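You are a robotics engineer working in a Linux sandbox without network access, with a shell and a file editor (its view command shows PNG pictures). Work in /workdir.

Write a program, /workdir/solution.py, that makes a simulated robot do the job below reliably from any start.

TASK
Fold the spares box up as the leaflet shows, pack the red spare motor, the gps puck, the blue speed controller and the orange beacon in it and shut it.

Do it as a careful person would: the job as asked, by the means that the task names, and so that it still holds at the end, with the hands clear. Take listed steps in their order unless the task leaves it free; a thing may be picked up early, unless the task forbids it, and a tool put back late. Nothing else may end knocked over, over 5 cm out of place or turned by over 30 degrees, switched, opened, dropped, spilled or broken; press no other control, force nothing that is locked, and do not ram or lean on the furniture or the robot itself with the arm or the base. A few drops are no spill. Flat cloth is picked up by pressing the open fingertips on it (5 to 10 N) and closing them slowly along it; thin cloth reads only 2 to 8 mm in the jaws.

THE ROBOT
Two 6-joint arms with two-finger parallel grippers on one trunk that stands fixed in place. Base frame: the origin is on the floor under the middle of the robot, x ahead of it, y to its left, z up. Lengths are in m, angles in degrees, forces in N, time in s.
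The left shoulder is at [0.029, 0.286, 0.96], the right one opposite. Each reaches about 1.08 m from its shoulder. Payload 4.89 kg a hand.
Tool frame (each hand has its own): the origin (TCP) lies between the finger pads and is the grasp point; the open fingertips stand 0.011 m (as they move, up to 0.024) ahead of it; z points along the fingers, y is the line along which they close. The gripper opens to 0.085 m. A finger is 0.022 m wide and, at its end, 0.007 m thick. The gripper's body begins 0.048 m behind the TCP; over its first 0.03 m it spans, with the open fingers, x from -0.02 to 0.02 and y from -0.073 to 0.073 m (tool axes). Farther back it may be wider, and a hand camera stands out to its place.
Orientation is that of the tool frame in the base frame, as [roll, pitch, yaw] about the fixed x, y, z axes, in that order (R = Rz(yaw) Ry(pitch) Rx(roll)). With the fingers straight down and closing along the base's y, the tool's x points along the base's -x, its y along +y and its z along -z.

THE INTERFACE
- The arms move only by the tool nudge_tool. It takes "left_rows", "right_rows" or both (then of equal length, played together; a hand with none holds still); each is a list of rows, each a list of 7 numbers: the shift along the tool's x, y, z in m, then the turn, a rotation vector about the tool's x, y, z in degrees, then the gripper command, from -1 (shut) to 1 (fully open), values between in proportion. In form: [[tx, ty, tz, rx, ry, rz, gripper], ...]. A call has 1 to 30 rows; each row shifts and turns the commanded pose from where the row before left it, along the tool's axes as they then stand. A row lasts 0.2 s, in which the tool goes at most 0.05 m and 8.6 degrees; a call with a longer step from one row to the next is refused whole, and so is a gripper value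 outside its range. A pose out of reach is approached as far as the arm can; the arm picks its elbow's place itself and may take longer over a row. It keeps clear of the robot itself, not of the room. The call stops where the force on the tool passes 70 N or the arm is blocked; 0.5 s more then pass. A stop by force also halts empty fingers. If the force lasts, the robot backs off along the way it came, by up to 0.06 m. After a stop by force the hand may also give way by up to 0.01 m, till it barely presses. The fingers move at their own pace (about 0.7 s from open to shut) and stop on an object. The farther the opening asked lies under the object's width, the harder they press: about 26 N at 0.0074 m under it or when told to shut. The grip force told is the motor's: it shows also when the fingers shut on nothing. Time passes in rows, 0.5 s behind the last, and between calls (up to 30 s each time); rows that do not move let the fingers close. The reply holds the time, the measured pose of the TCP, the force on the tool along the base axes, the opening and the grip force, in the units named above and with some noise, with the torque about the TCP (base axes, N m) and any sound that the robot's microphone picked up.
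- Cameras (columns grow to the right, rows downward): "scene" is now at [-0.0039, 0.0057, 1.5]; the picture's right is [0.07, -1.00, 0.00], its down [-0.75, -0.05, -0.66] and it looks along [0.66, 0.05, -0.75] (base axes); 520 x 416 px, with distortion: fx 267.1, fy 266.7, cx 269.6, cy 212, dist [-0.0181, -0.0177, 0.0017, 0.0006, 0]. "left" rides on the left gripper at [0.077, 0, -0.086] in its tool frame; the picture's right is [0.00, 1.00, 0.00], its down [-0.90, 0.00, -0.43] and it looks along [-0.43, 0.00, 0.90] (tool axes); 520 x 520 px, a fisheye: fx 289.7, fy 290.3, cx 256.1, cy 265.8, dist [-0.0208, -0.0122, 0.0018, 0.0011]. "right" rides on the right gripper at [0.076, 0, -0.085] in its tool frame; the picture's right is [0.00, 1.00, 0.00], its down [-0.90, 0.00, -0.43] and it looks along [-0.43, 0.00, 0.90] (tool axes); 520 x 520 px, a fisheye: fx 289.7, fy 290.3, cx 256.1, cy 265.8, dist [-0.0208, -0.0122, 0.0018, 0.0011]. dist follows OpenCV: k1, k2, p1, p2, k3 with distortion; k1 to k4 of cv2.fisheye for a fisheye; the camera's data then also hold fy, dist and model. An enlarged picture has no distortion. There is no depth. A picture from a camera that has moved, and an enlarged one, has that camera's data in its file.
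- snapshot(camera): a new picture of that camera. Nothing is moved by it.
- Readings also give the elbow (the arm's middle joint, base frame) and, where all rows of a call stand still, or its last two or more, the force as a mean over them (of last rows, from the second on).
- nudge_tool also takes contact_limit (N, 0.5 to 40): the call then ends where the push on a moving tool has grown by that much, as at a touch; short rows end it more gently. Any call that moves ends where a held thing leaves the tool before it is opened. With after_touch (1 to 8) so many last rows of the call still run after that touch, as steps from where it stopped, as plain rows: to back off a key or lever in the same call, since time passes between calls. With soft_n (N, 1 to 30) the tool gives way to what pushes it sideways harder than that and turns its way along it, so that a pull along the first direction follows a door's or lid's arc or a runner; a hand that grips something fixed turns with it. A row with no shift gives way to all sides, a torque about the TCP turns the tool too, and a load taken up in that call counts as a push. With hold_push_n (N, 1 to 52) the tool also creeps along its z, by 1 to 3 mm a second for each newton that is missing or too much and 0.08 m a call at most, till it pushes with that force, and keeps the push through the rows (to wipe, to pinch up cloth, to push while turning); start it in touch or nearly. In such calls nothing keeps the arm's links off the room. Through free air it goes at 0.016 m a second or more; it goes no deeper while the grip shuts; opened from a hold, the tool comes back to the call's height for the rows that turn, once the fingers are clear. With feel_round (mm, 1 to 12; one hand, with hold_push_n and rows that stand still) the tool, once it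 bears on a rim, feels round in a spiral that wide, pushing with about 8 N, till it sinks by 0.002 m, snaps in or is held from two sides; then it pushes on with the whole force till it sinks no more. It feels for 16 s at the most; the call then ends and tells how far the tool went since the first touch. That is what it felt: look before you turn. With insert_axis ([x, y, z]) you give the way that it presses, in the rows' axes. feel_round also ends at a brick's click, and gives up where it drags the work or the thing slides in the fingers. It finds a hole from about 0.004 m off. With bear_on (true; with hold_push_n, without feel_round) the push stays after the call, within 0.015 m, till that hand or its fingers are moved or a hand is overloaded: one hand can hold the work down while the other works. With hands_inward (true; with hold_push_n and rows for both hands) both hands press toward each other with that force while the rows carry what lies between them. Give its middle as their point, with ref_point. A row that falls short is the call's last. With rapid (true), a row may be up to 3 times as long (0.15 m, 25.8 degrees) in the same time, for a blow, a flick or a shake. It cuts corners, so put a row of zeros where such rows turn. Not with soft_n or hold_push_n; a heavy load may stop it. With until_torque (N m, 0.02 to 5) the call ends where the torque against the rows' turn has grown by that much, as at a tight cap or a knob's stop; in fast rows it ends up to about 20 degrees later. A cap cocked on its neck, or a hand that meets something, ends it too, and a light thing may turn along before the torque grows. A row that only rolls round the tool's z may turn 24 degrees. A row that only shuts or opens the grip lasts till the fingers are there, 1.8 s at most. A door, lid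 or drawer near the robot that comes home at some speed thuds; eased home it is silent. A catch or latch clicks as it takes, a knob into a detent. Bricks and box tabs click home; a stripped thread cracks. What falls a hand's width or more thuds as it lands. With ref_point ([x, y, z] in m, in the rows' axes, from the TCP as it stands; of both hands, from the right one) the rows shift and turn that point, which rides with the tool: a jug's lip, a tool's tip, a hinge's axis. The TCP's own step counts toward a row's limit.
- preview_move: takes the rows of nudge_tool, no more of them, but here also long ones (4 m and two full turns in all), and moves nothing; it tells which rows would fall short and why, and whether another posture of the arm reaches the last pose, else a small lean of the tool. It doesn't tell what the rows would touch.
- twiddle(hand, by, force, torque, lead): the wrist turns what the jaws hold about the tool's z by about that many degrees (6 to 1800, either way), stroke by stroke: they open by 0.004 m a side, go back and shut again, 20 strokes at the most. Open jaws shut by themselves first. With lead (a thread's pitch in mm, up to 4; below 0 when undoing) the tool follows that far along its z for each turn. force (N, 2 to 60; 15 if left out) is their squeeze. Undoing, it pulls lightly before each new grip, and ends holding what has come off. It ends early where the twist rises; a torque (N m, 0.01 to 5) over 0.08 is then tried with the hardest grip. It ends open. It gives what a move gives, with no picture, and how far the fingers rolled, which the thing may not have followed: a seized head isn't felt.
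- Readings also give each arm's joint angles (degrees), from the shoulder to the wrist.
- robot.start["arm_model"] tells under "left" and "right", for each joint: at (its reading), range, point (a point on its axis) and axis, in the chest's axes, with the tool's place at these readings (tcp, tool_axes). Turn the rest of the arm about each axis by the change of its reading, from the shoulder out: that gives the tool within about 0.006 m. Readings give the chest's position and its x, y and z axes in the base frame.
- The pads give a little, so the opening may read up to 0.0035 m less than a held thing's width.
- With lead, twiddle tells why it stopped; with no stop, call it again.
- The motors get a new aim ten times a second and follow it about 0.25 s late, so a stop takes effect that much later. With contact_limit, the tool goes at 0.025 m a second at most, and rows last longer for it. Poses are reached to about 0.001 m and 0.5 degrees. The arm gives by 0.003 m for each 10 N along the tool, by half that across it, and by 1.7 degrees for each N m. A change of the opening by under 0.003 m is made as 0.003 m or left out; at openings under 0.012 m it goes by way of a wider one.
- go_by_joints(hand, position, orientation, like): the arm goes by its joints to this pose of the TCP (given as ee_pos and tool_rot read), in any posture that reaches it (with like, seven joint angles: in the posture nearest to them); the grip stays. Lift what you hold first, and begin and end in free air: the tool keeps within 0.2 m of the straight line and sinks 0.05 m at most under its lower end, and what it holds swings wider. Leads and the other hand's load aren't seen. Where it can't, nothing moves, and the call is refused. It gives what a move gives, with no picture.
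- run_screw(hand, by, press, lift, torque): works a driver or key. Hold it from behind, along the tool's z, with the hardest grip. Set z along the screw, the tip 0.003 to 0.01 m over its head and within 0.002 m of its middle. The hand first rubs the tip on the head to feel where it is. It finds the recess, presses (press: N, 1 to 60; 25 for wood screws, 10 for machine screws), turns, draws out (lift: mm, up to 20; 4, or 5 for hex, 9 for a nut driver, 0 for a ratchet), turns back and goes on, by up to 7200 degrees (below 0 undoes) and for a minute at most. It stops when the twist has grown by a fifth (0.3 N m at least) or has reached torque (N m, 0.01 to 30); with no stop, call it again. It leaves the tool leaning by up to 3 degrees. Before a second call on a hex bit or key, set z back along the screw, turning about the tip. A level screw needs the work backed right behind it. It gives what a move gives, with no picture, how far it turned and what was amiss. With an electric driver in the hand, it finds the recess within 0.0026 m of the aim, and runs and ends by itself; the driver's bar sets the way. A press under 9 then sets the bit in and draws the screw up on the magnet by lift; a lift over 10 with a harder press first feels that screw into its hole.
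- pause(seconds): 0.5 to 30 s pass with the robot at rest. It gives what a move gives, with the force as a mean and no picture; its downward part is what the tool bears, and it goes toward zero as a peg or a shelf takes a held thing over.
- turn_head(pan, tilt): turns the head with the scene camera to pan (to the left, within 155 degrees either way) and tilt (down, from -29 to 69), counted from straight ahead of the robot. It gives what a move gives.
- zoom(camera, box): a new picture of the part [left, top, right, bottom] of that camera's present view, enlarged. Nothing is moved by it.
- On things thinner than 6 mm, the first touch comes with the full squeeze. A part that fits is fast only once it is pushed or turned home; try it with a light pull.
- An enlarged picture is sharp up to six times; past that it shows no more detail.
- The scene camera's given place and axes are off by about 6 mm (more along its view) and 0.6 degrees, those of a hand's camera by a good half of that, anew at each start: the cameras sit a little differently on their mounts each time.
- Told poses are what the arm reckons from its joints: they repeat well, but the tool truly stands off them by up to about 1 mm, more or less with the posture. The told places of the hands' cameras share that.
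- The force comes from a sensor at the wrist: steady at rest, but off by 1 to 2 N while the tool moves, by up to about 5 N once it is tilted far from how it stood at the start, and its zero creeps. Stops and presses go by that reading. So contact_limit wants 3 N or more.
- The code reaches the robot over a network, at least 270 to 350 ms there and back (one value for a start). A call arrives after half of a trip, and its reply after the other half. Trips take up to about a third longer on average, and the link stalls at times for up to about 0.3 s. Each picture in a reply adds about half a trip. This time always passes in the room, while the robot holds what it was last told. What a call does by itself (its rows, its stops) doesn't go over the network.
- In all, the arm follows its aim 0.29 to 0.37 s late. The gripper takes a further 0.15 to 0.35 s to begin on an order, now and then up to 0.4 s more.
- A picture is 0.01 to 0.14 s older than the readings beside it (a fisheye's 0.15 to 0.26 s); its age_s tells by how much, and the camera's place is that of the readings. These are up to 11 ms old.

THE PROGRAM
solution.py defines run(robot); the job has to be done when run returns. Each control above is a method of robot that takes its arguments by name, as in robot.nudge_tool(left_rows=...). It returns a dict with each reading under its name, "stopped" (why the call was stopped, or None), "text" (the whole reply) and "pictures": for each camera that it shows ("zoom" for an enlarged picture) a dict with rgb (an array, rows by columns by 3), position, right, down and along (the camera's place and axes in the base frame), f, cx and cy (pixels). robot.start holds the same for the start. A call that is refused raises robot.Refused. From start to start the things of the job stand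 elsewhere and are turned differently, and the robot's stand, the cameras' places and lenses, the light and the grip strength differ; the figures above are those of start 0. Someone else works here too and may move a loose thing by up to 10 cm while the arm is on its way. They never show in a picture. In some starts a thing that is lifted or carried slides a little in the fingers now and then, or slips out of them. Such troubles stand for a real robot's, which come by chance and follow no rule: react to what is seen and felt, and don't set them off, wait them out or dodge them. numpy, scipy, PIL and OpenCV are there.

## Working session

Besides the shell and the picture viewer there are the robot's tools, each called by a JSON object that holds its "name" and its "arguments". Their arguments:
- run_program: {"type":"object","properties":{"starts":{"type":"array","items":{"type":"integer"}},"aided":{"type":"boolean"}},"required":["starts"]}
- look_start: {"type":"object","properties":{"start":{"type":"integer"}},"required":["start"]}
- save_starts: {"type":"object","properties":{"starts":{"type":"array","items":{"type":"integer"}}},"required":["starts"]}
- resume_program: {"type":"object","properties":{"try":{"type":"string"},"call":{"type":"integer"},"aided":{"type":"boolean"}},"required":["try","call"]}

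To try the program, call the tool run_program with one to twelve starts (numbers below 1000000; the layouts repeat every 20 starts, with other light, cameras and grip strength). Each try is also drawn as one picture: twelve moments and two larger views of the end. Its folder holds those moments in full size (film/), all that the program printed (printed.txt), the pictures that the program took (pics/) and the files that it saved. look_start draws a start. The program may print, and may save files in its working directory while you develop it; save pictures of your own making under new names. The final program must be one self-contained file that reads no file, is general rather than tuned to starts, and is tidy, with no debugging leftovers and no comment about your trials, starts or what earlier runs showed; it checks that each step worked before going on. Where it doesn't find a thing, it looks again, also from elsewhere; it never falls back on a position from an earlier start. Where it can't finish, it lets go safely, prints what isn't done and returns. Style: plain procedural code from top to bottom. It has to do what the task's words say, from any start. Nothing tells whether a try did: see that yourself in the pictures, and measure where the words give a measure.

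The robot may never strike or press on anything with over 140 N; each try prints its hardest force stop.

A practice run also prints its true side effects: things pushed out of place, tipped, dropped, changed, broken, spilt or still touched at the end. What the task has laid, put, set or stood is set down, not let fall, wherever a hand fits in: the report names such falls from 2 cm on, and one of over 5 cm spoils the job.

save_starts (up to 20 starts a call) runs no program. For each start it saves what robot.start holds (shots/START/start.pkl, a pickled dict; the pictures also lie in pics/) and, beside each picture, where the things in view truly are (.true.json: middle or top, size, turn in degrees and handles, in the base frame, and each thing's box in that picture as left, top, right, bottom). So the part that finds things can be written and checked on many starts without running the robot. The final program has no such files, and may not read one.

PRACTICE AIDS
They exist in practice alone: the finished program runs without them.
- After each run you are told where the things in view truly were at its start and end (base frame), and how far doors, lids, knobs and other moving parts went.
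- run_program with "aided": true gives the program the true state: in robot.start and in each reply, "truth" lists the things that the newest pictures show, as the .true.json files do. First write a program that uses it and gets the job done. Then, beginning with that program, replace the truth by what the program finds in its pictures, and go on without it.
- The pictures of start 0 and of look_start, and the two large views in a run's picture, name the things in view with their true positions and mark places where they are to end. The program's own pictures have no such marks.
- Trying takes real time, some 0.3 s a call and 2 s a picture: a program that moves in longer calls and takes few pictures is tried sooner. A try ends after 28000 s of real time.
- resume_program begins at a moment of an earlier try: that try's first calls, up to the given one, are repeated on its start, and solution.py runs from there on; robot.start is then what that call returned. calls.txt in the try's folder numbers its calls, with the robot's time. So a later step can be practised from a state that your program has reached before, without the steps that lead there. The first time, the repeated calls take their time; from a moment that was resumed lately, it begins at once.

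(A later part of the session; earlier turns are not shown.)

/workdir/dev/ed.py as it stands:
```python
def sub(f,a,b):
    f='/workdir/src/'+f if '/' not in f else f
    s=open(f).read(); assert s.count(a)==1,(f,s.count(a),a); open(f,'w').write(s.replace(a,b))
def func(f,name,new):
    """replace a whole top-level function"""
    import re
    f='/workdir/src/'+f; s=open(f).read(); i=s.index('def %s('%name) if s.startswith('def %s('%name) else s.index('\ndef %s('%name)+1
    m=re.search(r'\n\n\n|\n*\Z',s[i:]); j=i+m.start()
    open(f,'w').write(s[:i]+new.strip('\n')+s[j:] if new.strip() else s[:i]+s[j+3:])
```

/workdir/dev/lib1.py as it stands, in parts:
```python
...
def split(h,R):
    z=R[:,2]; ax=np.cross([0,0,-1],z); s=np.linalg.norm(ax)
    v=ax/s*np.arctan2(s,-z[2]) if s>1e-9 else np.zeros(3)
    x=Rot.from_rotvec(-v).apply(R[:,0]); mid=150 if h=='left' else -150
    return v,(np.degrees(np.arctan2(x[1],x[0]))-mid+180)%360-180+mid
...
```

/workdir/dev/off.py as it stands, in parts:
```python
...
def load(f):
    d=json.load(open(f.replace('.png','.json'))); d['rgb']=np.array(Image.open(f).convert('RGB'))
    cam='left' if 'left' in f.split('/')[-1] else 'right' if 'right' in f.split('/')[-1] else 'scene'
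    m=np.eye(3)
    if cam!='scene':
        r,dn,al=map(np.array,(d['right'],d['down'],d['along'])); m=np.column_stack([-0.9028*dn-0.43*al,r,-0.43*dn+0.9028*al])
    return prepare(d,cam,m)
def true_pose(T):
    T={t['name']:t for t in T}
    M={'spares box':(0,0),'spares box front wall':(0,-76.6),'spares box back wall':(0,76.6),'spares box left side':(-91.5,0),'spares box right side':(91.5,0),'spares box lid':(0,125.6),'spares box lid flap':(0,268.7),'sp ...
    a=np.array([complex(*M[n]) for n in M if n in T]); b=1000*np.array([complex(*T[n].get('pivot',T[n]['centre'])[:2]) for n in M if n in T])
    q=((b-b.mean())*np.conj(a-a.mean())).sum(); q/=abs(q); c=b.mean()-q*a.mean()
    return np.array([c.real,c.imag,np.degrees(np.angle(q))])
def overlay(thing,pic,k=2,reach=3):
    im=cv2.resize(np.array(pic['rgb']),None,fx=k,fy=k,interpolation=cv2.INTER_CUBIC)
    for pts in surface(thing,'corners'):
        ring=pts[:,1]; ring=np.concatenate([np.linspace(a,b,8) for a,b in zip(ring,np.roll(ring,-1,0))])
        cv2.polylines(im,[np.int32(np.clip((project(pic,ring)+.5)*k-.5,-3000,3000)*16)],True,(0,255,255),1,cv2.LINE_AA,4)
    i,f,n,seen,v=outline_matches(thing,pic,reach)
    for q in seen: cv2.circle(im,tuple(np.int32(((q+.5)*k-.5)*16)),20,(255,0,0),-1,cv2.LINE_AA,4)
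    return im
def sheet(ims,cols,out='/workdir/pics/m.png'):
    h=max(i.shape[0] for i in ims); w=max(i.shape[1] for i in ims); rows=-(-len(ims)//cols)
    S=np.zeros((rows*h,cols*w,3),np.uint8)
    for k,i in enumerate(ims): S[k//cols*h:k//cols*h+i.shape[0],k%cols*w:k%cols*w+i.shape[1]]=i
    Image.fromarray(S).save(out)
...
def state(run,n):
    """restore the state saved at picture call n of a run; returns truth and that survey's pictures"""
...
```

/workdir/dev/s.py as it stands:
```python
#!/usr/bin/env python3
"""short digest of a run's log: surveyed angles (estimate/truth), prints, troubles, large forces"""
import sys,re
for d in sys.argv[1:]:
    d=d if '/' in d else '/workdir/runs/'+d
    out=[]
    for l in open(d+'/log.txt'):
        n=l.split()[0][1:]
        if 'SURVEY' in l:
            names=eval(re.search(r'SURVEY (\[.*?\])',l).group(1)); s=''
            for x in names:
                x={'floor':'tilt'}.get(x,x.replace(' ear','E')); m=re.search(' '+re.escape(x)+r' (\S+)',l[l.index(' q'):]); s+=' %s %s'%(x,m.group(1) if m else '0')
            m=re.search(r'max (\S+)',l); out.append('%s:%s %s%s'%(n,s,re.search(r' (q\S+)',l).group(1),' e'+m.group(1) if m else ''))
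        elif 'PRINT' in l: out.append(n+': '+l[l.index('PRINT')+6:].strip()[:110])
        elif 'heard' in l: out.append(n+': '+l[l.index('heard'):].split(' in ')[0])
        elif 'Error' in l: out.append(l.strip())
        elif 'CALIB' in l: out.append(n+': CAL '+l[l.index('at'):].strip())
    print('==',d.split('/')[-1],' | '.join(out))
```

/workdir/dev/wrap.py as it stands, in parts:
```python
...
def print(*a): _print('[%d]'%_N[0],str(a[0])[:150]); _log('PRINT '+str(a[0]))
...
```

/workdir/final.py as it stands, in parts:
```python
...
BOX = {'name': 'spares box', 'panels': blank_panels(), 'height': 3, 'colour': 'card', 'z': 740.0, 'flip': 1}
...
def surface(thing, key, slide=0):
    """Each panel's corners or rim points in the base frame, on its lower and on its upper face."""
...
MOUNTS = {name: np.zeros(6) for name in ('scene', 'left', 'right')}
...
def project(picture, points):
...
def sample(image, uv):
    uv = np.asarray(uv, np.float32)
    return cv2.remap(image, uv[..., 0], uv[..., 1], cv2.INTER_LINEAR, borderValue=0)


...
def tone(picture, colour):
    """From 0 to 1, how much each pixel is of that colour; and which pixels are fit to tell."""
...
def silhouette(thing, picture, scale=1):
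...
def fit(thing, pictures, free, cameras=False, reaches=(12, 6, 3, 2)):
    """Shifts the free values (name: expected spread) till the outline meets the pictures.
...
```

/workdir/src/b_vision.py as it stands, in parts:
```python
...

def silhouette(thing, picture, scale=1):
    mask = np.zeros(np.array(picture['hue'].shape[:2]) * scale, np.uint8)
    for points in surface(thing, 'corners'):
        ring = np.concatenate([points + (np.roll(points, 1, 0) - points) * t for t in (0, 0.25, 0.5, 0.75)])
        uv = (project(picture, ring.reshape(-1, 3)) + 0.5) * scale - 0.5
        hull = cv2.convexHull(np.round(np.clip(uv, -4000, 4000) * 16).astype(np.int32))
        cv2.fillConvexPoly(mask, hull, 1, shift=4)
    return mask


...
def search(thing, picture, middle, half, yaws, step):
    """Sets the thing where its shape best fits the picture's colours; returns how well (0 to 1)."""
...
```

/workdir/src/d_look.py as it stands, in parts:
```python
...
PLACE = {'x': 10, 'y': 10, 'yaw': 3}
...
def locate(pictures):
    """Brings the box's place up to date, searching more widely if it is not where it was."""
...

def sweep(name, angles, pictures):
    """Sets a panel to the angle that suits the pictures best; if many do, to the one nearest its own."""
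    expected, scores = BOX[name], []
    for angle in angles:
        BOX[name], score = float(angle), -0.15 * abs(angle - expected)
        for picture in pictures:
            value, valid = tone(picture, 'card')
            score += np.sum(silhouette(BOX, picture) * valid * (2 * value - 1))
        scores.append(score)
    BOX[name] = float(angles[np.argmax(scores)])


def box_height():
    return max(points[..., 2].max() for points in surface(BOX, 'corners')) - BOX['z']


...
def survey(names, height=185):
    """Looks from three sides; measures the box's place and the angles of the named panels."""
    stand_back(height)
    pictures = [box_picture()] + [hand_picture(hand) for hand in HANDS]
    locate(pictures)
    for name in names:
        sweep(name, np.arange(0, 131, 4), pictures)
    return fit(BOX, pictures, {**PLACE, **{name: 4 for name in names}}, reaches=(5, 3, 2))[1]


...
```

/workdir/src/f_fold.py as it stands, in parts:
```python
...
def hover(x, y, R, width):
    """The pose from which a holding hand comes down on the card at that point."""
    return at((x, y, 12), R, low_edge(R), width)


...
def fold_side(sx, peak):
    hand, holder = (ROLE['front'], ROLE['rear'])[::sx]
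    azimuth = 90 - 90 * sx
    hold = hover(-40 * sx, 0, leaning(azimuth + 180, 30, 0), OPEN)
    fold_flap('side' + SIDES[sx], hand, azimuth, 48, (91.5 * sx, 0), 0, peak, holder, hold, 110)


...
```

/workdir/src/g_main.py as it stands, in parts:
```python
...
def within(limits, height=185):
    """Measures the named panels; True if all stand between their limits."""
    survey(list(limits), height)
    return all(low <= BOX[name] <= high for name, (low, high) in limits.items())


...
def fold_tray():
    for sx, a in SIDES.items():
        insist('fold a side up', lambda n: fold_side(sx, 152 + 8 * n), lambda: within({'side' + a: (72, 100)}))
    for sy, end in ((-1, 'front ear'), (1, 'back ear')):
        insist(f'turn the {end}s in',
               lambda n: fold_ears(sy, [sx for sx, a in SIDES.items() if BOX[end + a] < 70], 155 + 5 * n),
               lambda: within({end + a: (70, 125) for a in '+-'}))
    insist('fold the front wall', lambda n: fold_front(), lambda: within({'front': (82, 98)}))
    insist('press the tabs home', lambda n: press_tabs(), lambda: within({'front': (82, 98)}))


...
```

View /workdir/pics/m.png

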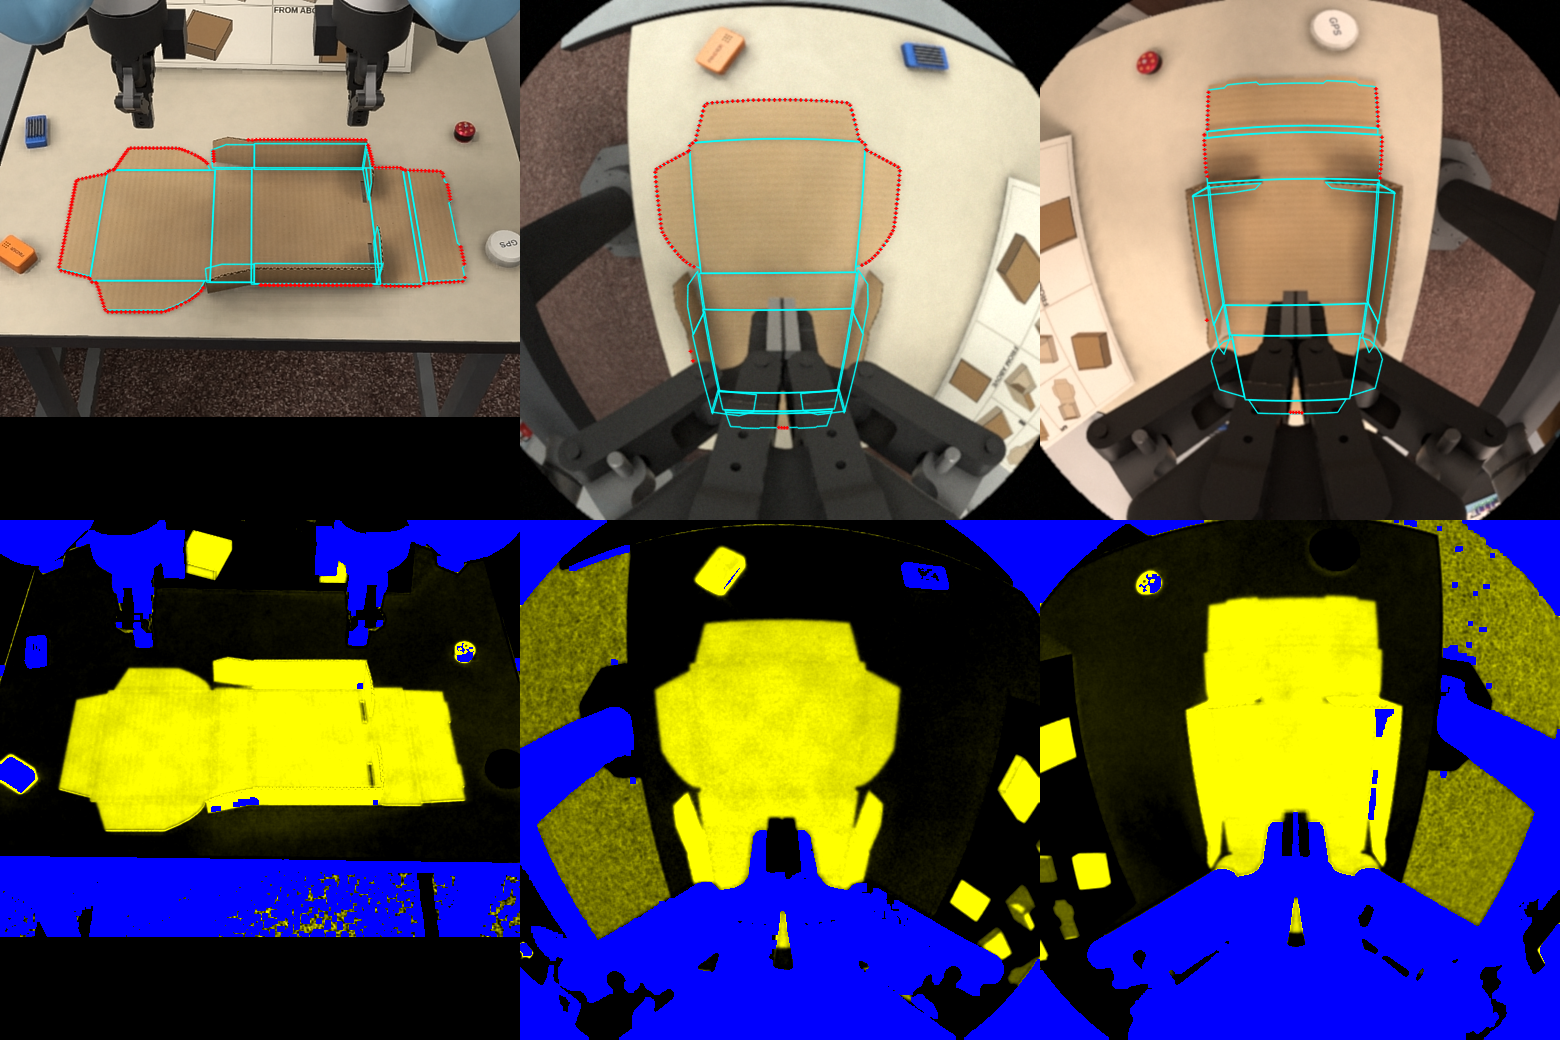

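View /workdir/pics/leaf.png

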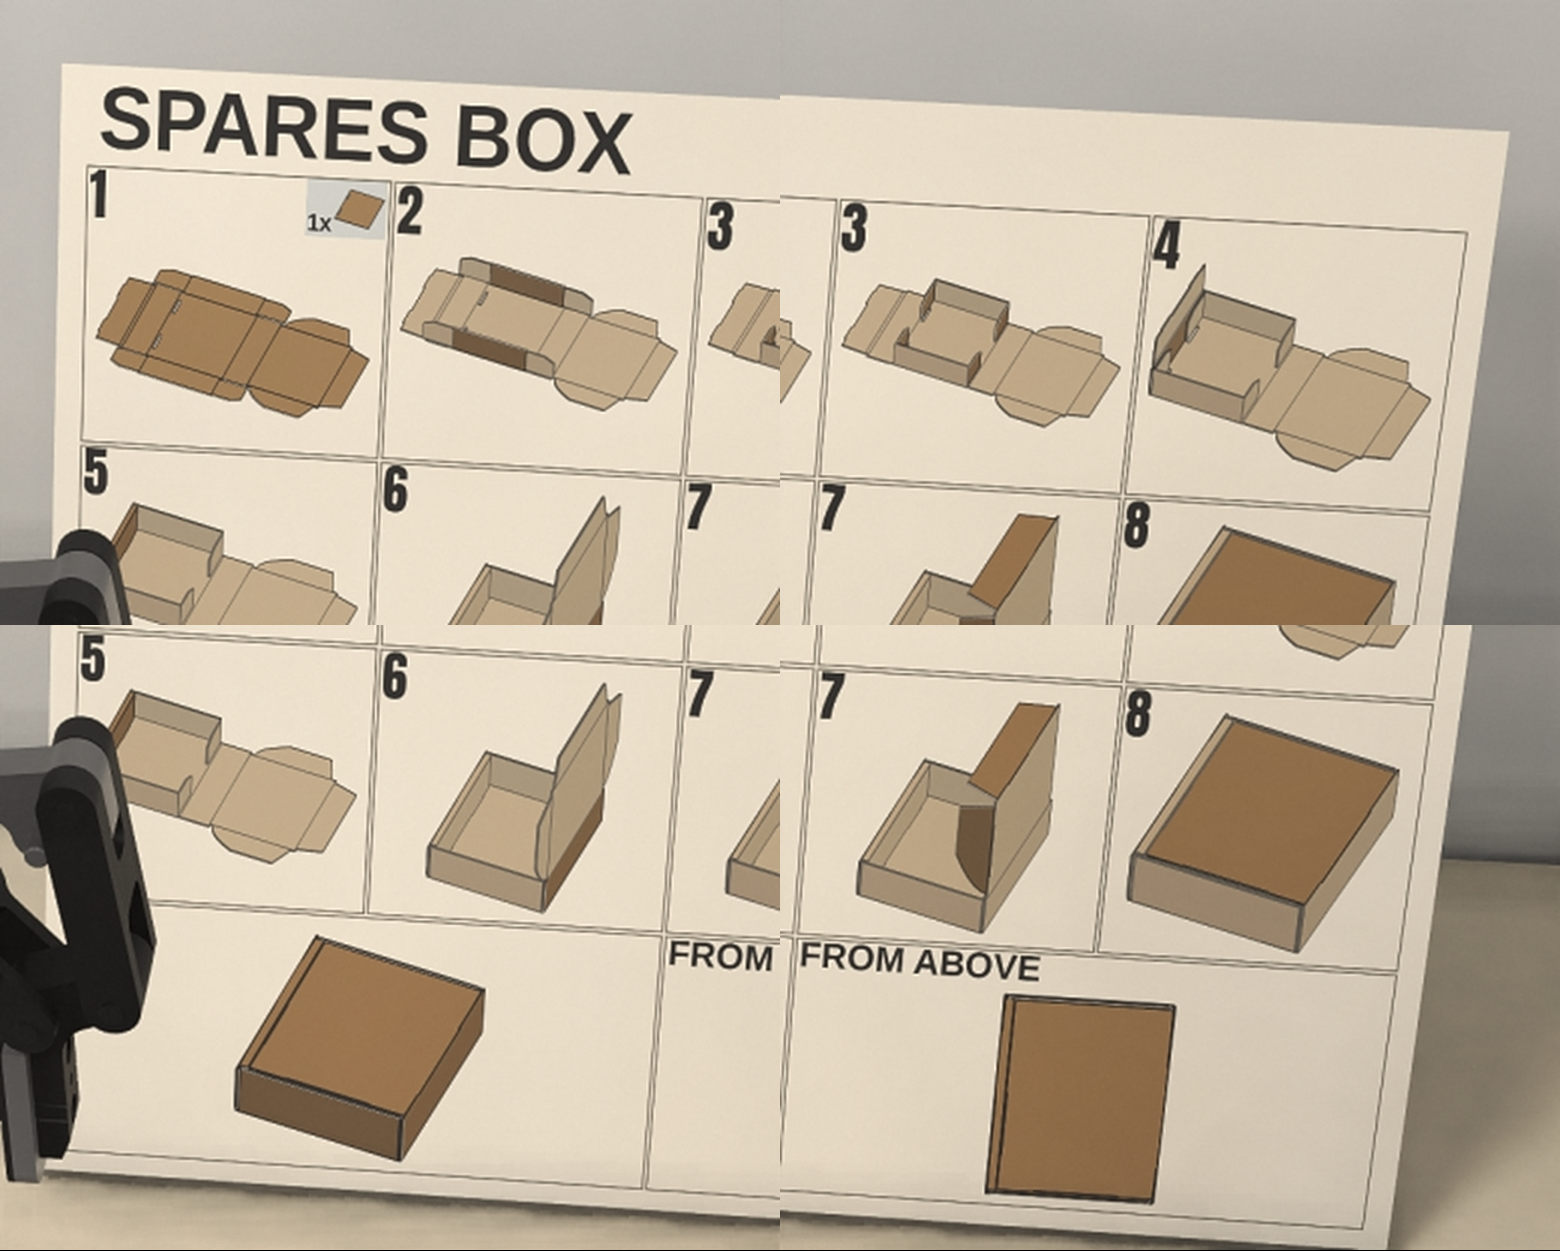

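```bash
cd /workdir && grep -A1 CALIB runs/040_start*/log.txt | grep scene | cut -c1-170; cat > dev/t5.py <<'EOF'
exec(open('/workdir/dev/off.py').read())
S=state('040_start0',15); ks=[k for k in S['files'] if 8<k<=15]; print(ks)
P=[load(S['files'][k]) for k in ks]
print(fit(BOX,P,{'x':10,'y':10,'yaw':3},cameras=True,reaches=(20, 14, 8, 5, 3, 2, 2)),MOUNTS,[round(p['blur'],2) for p in P])
sheet([overlay(BOX,p,1) for p in P],3)
EOF
python3 dev/t5.py
```

```text
runs/040_start0/log.txt-[15 23] scene -0.8,5.6,8.6,-0.2,-0.2,0.4 left 0.1,-1.1,0.6,0.0,0.0,0.3 right 3.2,3.2,-9.0,-0.1,-0.2,0.6
runs/040_start0/log.txt-[64 114] scene -1.6,7.5,9.1,-0.2,-0.2,0.3 left 0.3,-0.9,0.9,-0.0,0.0,0.4 right 5.0,5.0,-9.0,0.0,-0.4,0.8
runs/040_start19/log.txt-[15 22] scene 1.1,-0.7,0.7,0.4,-0.6,-0.3 left -0.2,0.8,3.7,0.1,-0.1,-0.3 right -0.3,-0.5,2.4,-0.2,0.1,0.3
runs/040_start19/log.txt-[50 78] scene 1.4,-1.3,0.4,0.4,-0.6,-0.3 left -0.3,1.6,3.8,0.2,-0.2,-0.3 right -0.2,-0.5,2.4,-0.2,0.1,0.5
runs/040_start2/log.txt-[15 24] scene 3.9,-2.6,-10.6,0.3,0.1,-0.1 left 0.8,1.1,-1.9,0.2,-0.1,0.2 right 0.6,-0.7,-2.4,-0.2,-0.1,-0.3
runs/040_start2/log.txt-[45 75] scene 3.8,-3.9,-11.3,0.3,0.1,0.0 left 1.4,1.3,-1.8,0.3,-0.2,0.1 right 1.0,-1.0,-2.4,-0.2,-0.1,-0.3
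[10, 11, 13, 14, 15]
(1143, np.float64(0.932300163132137)) {'scene': array([-0.86,  5.62,  8.6 , -0.18, -0.21,  0.43]), 'left': array([ 0.15, -1.1 ,  0.6 ,  0.  ,  0.02,  0.27]), 'right': array([ 3.18,  3.26, -9.01, -0.08, -0.19,  0.57])} [np.float64(0.0), np.float64(-0.0), np.float64(0.04), np.float64(0.05), np.float64(0.04)]
```

View /workdir/pics/m.png

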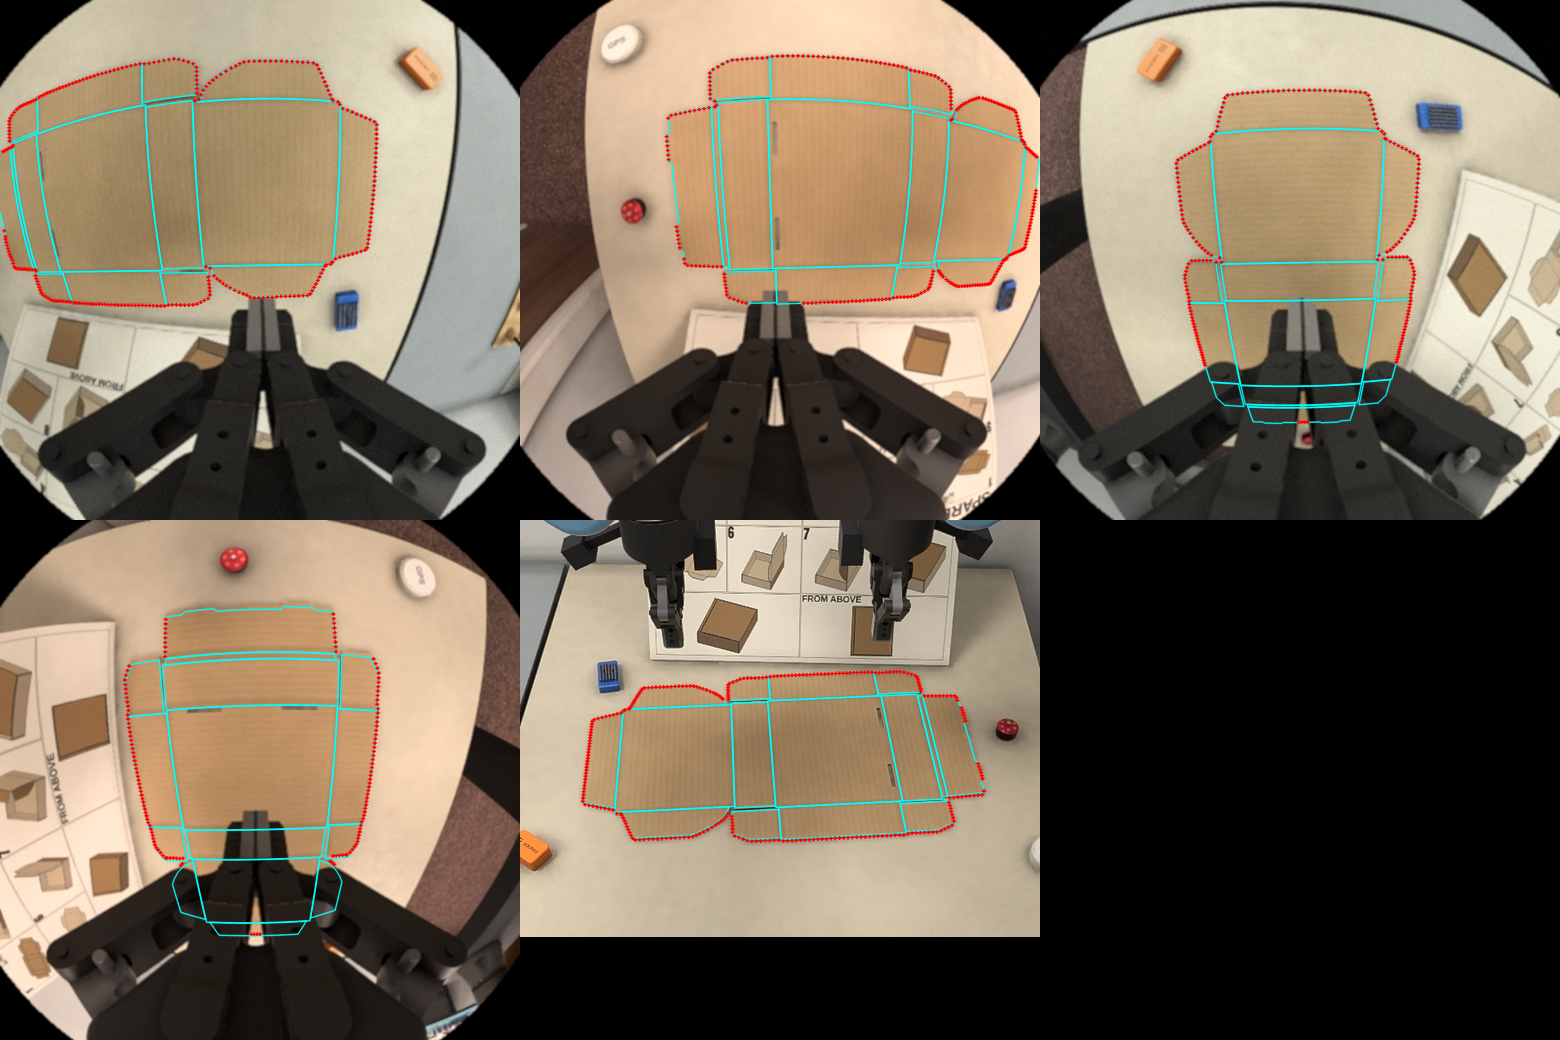

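```bash
cd /workdir && cat > dev/t5.py <<'EOF'
exec(open('/workdir/dev/off.py').read())
S=state('040_start0',15); ks=[k for k in S['files'] if 8<k<=15]
P=[load(S['files'][k]) for k in ks]
T=[dict(t,name=t['name']) for t in S['truth'].values()]
x,y,yaw=true_pose(T); print(x,y,yaw,BOX['x'],BOX['y'],BOX['yaw']); B0=dict(BOX)
BOX.update(x=x,y=y,yaw=yaw,z=740.)
for sel in ([1],[3],[1,3],[0],[2]):
    for m in MOUNTS.values(): m[:]=0
    for r in range(2): q=fit(BOX,[P[i] for i in sel],{},cameras=True,reaches=(20,14,8,8,5,5,3,2,2))
    print(sel,q,MOUNTS[P[sel[0]]['camera']],P[sel[0]].get('age_s'))
for reaches in ((20,14,8,5,3,2,2),(20,20,14,14,10,8,6,5,4,3,2,2)):
    BOX.update(B0)
    for m in MOUNTS.values(): m[:]=0
    print(fit(BOX,P,{'x':10,'y':10,'yaw':3},cameras=True,reaches=reaches),MOUNTS['right'],BOX['x']-x,BOX['y']-y,BOX['yaw']-yaw)
print({k:v for k,v in P[3].items() if k not in ('rgb','hue','card','mount')})
EOF
python3 dev/t5.py; grep -n "^\[1[0-5] " runs/040_start0/log.txt | cut -c1-200
```

```text
698.0569438799421 -54.803054694152394 4.523929771476302 694.6845572270755 -62.11591604036773 3.537959385262279
[1] (259, np.float64(0.9592592592592593)) [ 2.95  3.61 -9.5   0.09 -0.35  0.19] 0.199
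[3] (178, np.float64(0.9518716577540107)) [-0.    1.5  -9.36 -0.07 -0.23  0.18] 0.21
[1, 3] (406, np.float64(0.8982300884955752)) [ 2.96  1.69 -9.8  -0.05 -0.36  0.16] 0.199
[0] (281, np.float64(0.9859649122807017)) [ 0.48 -2.47  0.19  0.03  0.08 -0.17] 0.231
[2] (204, np.float64(0.9855072463768116)) [-0.88 -2.53  0.61 -0.04 -0.07 -0.2 ] 0.208
(1143, np.float64(0.932300163132137)) [ 3.18  3.26 -9.01 -0.08 -0.19  0.57] -0.8751761579039794 1.0954957956147524 -0.4413458339431413
(1143, np.float64(0.9345870809484873)) [ 3.15  3.23 -9.02 -0.08 -0.19  0.57] -0.8627581648293017 1.0982834606997685 -0.4379795847612744
{'position': [0.7024, -0.1796, 1.0327], 'right': [-0.9983, -0.058, -0.0029], 'down': [-0.0535, 0.8991, 0.4346], 'along': [-0.0226, 0.4339, -0.9006], 'f': 289.7, 'cx': 256.1, 'cy': 265.8, 'fy': 290.3, 'dist': [-0.0208, -0.0122, 0.0018, 0.0011], 'model': 'fisheye', 'age_s': 0.21, 'camera': 'right', 'blur': np.float64(0.04640652793747281)}
6:[12 23] travel:511<stand_back:617 |l -0.1,189.4,184.3 e -0.1,-0.6,-0.7 F -0.7,-0.2,-0.2 w0 |r -0.1,-40.3,185.3 e -0.0,-0.4,0.3 F -0.7,0.2,0.1 w0
7:[15 23] CALIB at 697,-54,4.1 z739.6 ERR 0.2,1.3 max 1.8
8:[15 23] scene -0.8,5.6,8.6,-0.2,-0.2,0.4 left 0.1,-1.1,0.6,0.0,0.0,0.3 right 3.2,3.2,-9.0,-0.1,-0.2,0.6
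```

```bash
cd /workdir && cat > dev/t6.py <<'EOF'
exec(open('/workdir/dev/off.py').read())
exec(open('/workdir/src/d_look.py').read())
def names_():
    near,far=('right','left') if BOX['flip']>0 else ('left','right')
    M={'front':'front wall','top':'wall top','inner':'inner wall','back':'back wall','lid':'lid','flap':'lid flap'}
    for a,w in (('+',near),('-',far)): M.update({'side'+a:w+' side','wing'+a:w+' lid wing','front ear'+a:w+' front ear','back ear'+a:w+' back ear'})
    return M
if __name__=='__main__':
  for run,n in (('040_start0',117),('040_start0',145),('040_start2',97),('040_start2',115),('040_start19',103),('040_start19',121),('039_start0',112),('039_start6',151),('038_start2',89)):
    S=state(run,n); P=[load(S['files'][k]) for k in (n-2,n-1,n)]; t=time.time()
    for a in '+-':
        if BOX['back ear'+a]==0: BOX['back ear'+a]=-12.
        if 40<BOX['front ear'+a]<60: BOX['front ear'+a]=88.
    locate(P)
    names=['side+','side-','front ear+','front ear-','back ear+','back ear-']
    for name in names: sweep(name,np.arange(-16,131,4),P)
    q=fit(BOX, P, {**PLACE, **{name: 4 for name in names}}, reaches=(5, 3, 2))[1]
    M=names_(); print(run,n,' '.join('%.0f/%s'%(BOX[k],S['truth'].get(M[k],{}).get('now')) for k in names),round(q,2),round(time.time()-t,1))
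EOF
python3 dev/t6.py
```

```text
040_start0 117 79/79.2 82/80.9 61/89.7 88/87.1 -11/-12.1 -13/-12.6 0.89 1.0
040_start0 145 79/78.1 82/80.9 61/97.7 88/87.1 -12/-12.1 -13/-12.6 0.9 1.0
040_start2 97 81/80.4 81/80.6 116/88.8 90/87.4 -12/-12.5 -12/-12.5 0.99 1.0
040_start2 115 81/80.7 82/81.2 88/88.8 88/87.3 91/88.3 90/87.3 0.99 1.0
040_start19 103 80/79.8 82/81.3 128/87.5 88/87.0 -10/-11.5 -13/None 0.98 1.0
040_start19 121 80/80.0 82/81.1 124/87.5 88/87.0 92/88.2 87/85.3 0.99 1.0
039_start0 112 85/85.4 87/None 20/23.9 -13/-12.6 -9/-10.1 -12/-12.5 0.93 1.1
039_start6 151 87/86.6 86/86.3 51/50.4 -14/-12.5 -12/-13.1 -12/-12.6 0.98 1.0
038_start2 89 80/79.5 83/82.6 96/92.9 84/82.9 -12/-12.4 -11/-11.2 0.98 1.0
```

```bash
cd /workdir && cat > dev/t7.py <<'EOF'
__name__='x'
exec(open('/workdir/dev/t6.py').read())
for run,n,name in (('040_start0',117,'front ear+'),('040_start0',117,'front ear-'),('040_start2',97,'front ear+'),('040_start19',103,'front ear+'),('040_start19',121,'back ear+'),('039_start0',112,'front ear+'),('039_start6',151,'front ear+')):
    S=state(run,n); P=[load(S['files'][k]) for k in (n-2,n-1,n)]
    for a in '+-':
        if BOX['back ear'+a]==0: BOX['back ear'+a]=-12.
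    locate(P); M=names_()
    for k in ['side+','side-','front ear+','front ear-','back ear+','back ear-']:
        v=S['truth'].get(M[k],{}).get('now')
        if v is not None: BOX[k]=v
    locate(P); tr=BOX[name]; A=np.arange(0,131,10); sc=[]
    for a in A:
        BOX[name]=float(a); sc.append([np.sum(silhouette(BOX,p)*tone(p,'card')[1]*(2*tone(p,'card')[0]-1)) for p in P])
    sc=np.array(sc); sc-=sc[9]; print(run,name,tr); print(np.int32(sc.T))
EOF
python3 dev/t7.py
```

```text
040_start0 front ear+ 89.7
[[ -10    0    0    0    0    0    0    0    0    0    0    0    0    0]
 [   0    0    0    0    0    0    0    0    0    0    0    0    0    0]
 [-920 -641 -366 -180  -55   12   47   12    2    0    0   -4   -6  -12]]
040_start0 front ear- 87.1
[[-943 -857 -753 -630 -484 -354 -240 -147  -63    0  -70  -77  -78  -79]
 [   0    0    0    0    0    0    0    0    0    0    0    0    0    0]
 [-859 -595 -324 -140  -34   25   51   14    2    0    1   -2   -7  -11]]
040_start2 front ear+ 88.8
[[  -12     0     0     0     0     0     0     0     0     0     0     0     0     0]
 [-1267  -961  -614  -373  -223  -131   -64   -10    -3     0     2     2     2     4]
 [   -6    -1     0     0     0     0     0     0     0     0     0     0     0     0]]
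040_start19 front ear+ 87.5
[[  -10     0     0     0     0     0     0     0     0     0     0     0     0     0]
 [-1342 -1037  -694  -421  -257  -159   -80   -21    -1     0     2     3     5     6]
 [   -3     0     0     0     0     0     0     0     0     0     0     0     0     0]]
040_start19 back ear+ 88.2
[[ -21    0    0    0    0    0    0    0    0    0    0    0    0    0]
 [-330 -267 -224 -186 -160 -123  -91  -54  -22    0   -7  -42  -84 -131]
 [-861 -518 -254  -75   -6   -5   -2    0    0    0    0    0    0    0]]
039_start0 front ear+ 23.9
[[  -8    0    0    0    0    0    0    0    0    0    0    0    0    0]
 [  -2   -2   -2   -2   -2   -2   -2   -2   -2    0    0    0    0    0]
 [-299   26  123   46    5    5    5    0    0    0    0    0    0    0]]
039_start6 front ear+ 50.4
[[  -9    0    0    0    0    0    0    0    0    0    0    0    0    0]
 [-701 -357 -145  -75  -38   -9   -4   -4    0    0    0    1    1    1]
 [   0    0    0    0    0    0    0    0    0    0    0    0    0    0]]
```

```bash
cd /workdir && cat > dev/t7.py <<'EOF'
__name__='x'
exec(open('/workdir/dev/t6.py').read())
def ridges(p):
    value,valid=tone(p,'card'); L=p['hue'][...,2]
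    g=np.hypot(cv2.Sobel(L,cv2.CV_32F,1,0),cv2.Sobel(L,cv2.CV_32F,0,1))/8
    inner=cv2.erode(np.uint8(p['hue'][...,2]>3.0)*np.uint8(cv2.blur(value,(5,5))>0.5),np.ones((5,5)))
    return cv2.GaussianBlur(np.clip(g/0.1,0,1)*inner,(0,0),1.5)
ims=[]
for run,n,name in (('040_start0',117,'front ear+'),('040_start0',145,'front ear+'),('040_start0',117,'front ear-'),('040_start2',97,'front ear+'),('040_start19',103,'front ear+'),('040_start19',121,'back ear+'),('039_start0',112,'front ear+'),('039_start6',151,'front ear+')):
    S=state(run,n); P=[load(S['files'][k]) for k in (n-2,n-1,n)]
    for a in '+-':
        if BOX['back ear'+a]==0: BOX['back ear'+a]=-12.
    locate(P); M=names_()
    for k in ['side+','side-','front ear+','front ear-','back ear+','back ear-']:
        v=S['truth'].get(M[k],{}).get('now')
        if v is not None: BOX[k]=v
    locate(P); tr=BOX[name]; A=np.arange(0,131,5); sc=[]; E=[ridges(p) for p in P]; i=list(BOX['panels']).index(name)
    for a in A:
        BOX[name]=float(a); rim=surface(BOX,'rim')[i]; sc.append([sample(e,project(p,rim)).sum() for p,e in zip(P,E)])
    sc=np.array(sc).sum(1); print(run,name,tr,A[np.argmax(sc)],np.int32(sc))
    if n in (117,151) and name[-1]=='+': ims+=[np.uint8(np.dstack([e*255]*3)) for e in E]
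sheet(ims,3)
EOF
python3 dev/t7.py
```

```text
040_start0 front ear+ 89.7 85 [34 37 38 40 41 42 41 42 43 43 43 45 47 49 54 63 81 92 80 65 57 54 53 52 50 50 50]
040_start0 front ear+ 97.7 95 [31 34 35 36 37 38 38 38 39 39 39 40 43 45 47 50 53 66 78 79 72 62 56 54 52 52 52]
040_start0 front ear- 87.1 85 [22 24 27 30 32 33 33 35 37 37 39 42 43 44 48 57 72 77 67 63 64 56 50 47 47 47 47]
040_start2 front ear+ 88.8 90 [22 26 28 30 31 33 33 33 33 33 34 35 38 39 44 51 61 76 88 69 61 60 58 57 54 53 53]
040_start19 front ear+ 87.5 90 [21 25 26 27 28 29 29 29 28 29 29 31 33 36 40 46 59 81 88 69 59 57 54 50 48 47 46]
040_start19 back ear+ 88.2 90 [ 32  36  40  44  46  48  48  49  50  51  52  53  53  55  57  60  68  96 105  80  68  63  60  59  59  61  64]
039_start0 front ear+ 23.9 25 [30 37 44 52 64 67 60 53 48 45 41 38 38 39 42 44 49 54 52 47 41 37 37 38 39 39 39]
039_start6 front ear+ 50.4 50 [20 24 27 29 31 32 33 34 37 49 82 81 68 60 54 52 52 55 60 58 51 46 45 45 44 44 44]
```

```bash
cd /workdir && python3 - <<'EOF'
import sys; sys.path.insert(0,'dev')
from ed import *
sub('b_vision.py','''def silhouette(''','''def cut_edges(picture):
    """From 0 to 1, how sharply the brightness changes on the card, as it does along a standing edge."""
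    light = picture['hue'][..., 2]
    slope = np.hypot(cv2.Sobel(light, cv2.CV_32F, 1, 0), cv2.Sobel(light, cv2.CV_32F, 0, 1))
    card = cv2.erode(np.uint8((light > 3) & (cv2.blur(tone(picture, 'card')[0], (5, 5)) > 0.5)), np.ones((5, 5)))
    return cv2.GaussianBlur(np.clip(slope / 0.8, 0, 1) * card, (0, 0), 1.5)


def silhouette(''')
func('d_look.py','sweep','''
def sweep(name, angles, pictures):
    """Sets a panel to the angle that suits the pictures best; if many do, to the one nearest its own."""
    expected, scores = BOX[name], []
    edges = [cut_edges(picture) for picture in pictures]
    for angle in angles:
        BOX[name], score = float(angle), -0.15 * abs(angle - expected)
        rim = surface(BOX, 'rim')[list(BOX['panels']).index(name)]
        for picture, edge in zip(pictures, edges):
            value, valid = tone(picture, 'card')
            score += np.sum(silhouette(BOX, picture) * valid * (2 * value - 1))
            score += 5 * np.sum(sample(edge, project(picture, rim)))
        scores.append(score)
    BOX[name] = float(angles[np.argmax(scores)])
''')
sub('d_look.py','np.arange(0, 131, 4)',"np.arange(-20 if 'ear' in name else 0, 131, 4)")
sub('f_fold.py',"""90 - 90 * sx
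    hold = hover(-40""","""90 - 90 * sx
    hold = hover(-40""")
sub('g_main.py',"""lambda: within({end + a: (70, 125) for a in '+-'}))""","""lambda: within({name + a: limits for name, limits in (('side', (70, 100)), (end, (70, 115))) for a in '+-'}))""")
sub('g_main.py',"""lambda: within({'side' + a: (72, 100)}))""","""
               lambda: within({'side' + a: (76, 94), 'front ear' + a: (-25, 20), 'back ear' + a: (-25, 20)}))""")
EOF
cat > dev/t8.py <<'EOF'
__name__='x'
exec(open('/workdir/dev/t6.py').read())
for run in sys.argv[1:]:
  out=''
  for l in open('/workdir/runs/'+run+'/log.txt'):
    if 'SURVEY' not in l: continue
    n=int(l.split()[0][1:]); names=eval(re.search(r'SURVEY (\[.*?\])',l).group(1))
    S=state(run,n); P=[load(S['files'][k]) for k in (n-2,n-1,n)]
    if 'ear' in names[0]:
        names=['side+','side-']+names
        for a in '+-':
            if BOX['back ear'+a]==0: BOX['back ear'+a]=-12.
    elif 'side' in names[0] and len(names)==1: names+=['front ear'+names[0][-1],'back ear'+names[0][-1]]
    locate(P)
    for name in names: sweep(name,np.arange(-20 if 'ear' in name else 0,131,4),P)
    q=fit(BOX, P, {**PLACE, **{name: 4 for name in names}}, reaches=(5, 3, 2))[1]
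    M=names_(); out+=' | %d '%n+' '.join('%.0f/%s'%(BOX[k],S['truth'].get(M.get(k),{}).get('now')) for k in names)+' q%.2f'%q
  print(run,out)
EOF
python3 dev/t8.py 040_start0 040_start2 040_start19
```

```text
040_start0  | 82 86/86.1 -11/-12.1 -11/-12.1 q0.89 | 99 87/86.5 -12/-12.6 -13/-12.6 q0.85 | 117 80/79.2 82/80.9 84/89.7 88/87.1 q0.89 | 131 79/79.0 82/80.9 92/94.6 89/87.1 q0.88 | 145 79/78.1 82/80.9 92/97.7 88/87.1 q0.88
040_start2  | 62 87/86.5 -12/-12.5 -12/-12.5 q0.98 | 79 87/86.6 -13/-12.5 -13/-12.6 q0.91 | 97 81/80.4 81/80.6 88/88.8 88/87.4 q0.99 | 115 81/80.7 82/81.2 88/88.3 89/87.3 q0.99 | 144 89/89.6 q0.97 | 153 89/89.4 q0.93 | 170 39/None q0.98 | 188 102/101.1 q0.97 | 206 103/101.6 q0.96 | 224 56/None q0.92 | 236 0/None 42/None q0.92 | 312 87/None 96/93.4 q0.96
040_start19  | 68 86/85.9 -11/-11.5 -10/-11.5 q0.99 | 85 88/86.5 -12/-12.6 -13/-12.6 q0.90 | 103 80/79.8 82/81.3 88/87.5 88/87.0 q0.98 | 121 80/80.0 82/81.1 88/88.2 87/85.3 q0.99 | 151 89/89.5 q0.90 | 160 90/89.4 q0.89 | 176 39/None q0.96 | 195 102/100.6 q0.95 | 214 103/100.8 q0.95 | 232 57/None q0.93 | 244 0/None 42/None q0.92 | 330 88/None 96/92.7 q0.99
```

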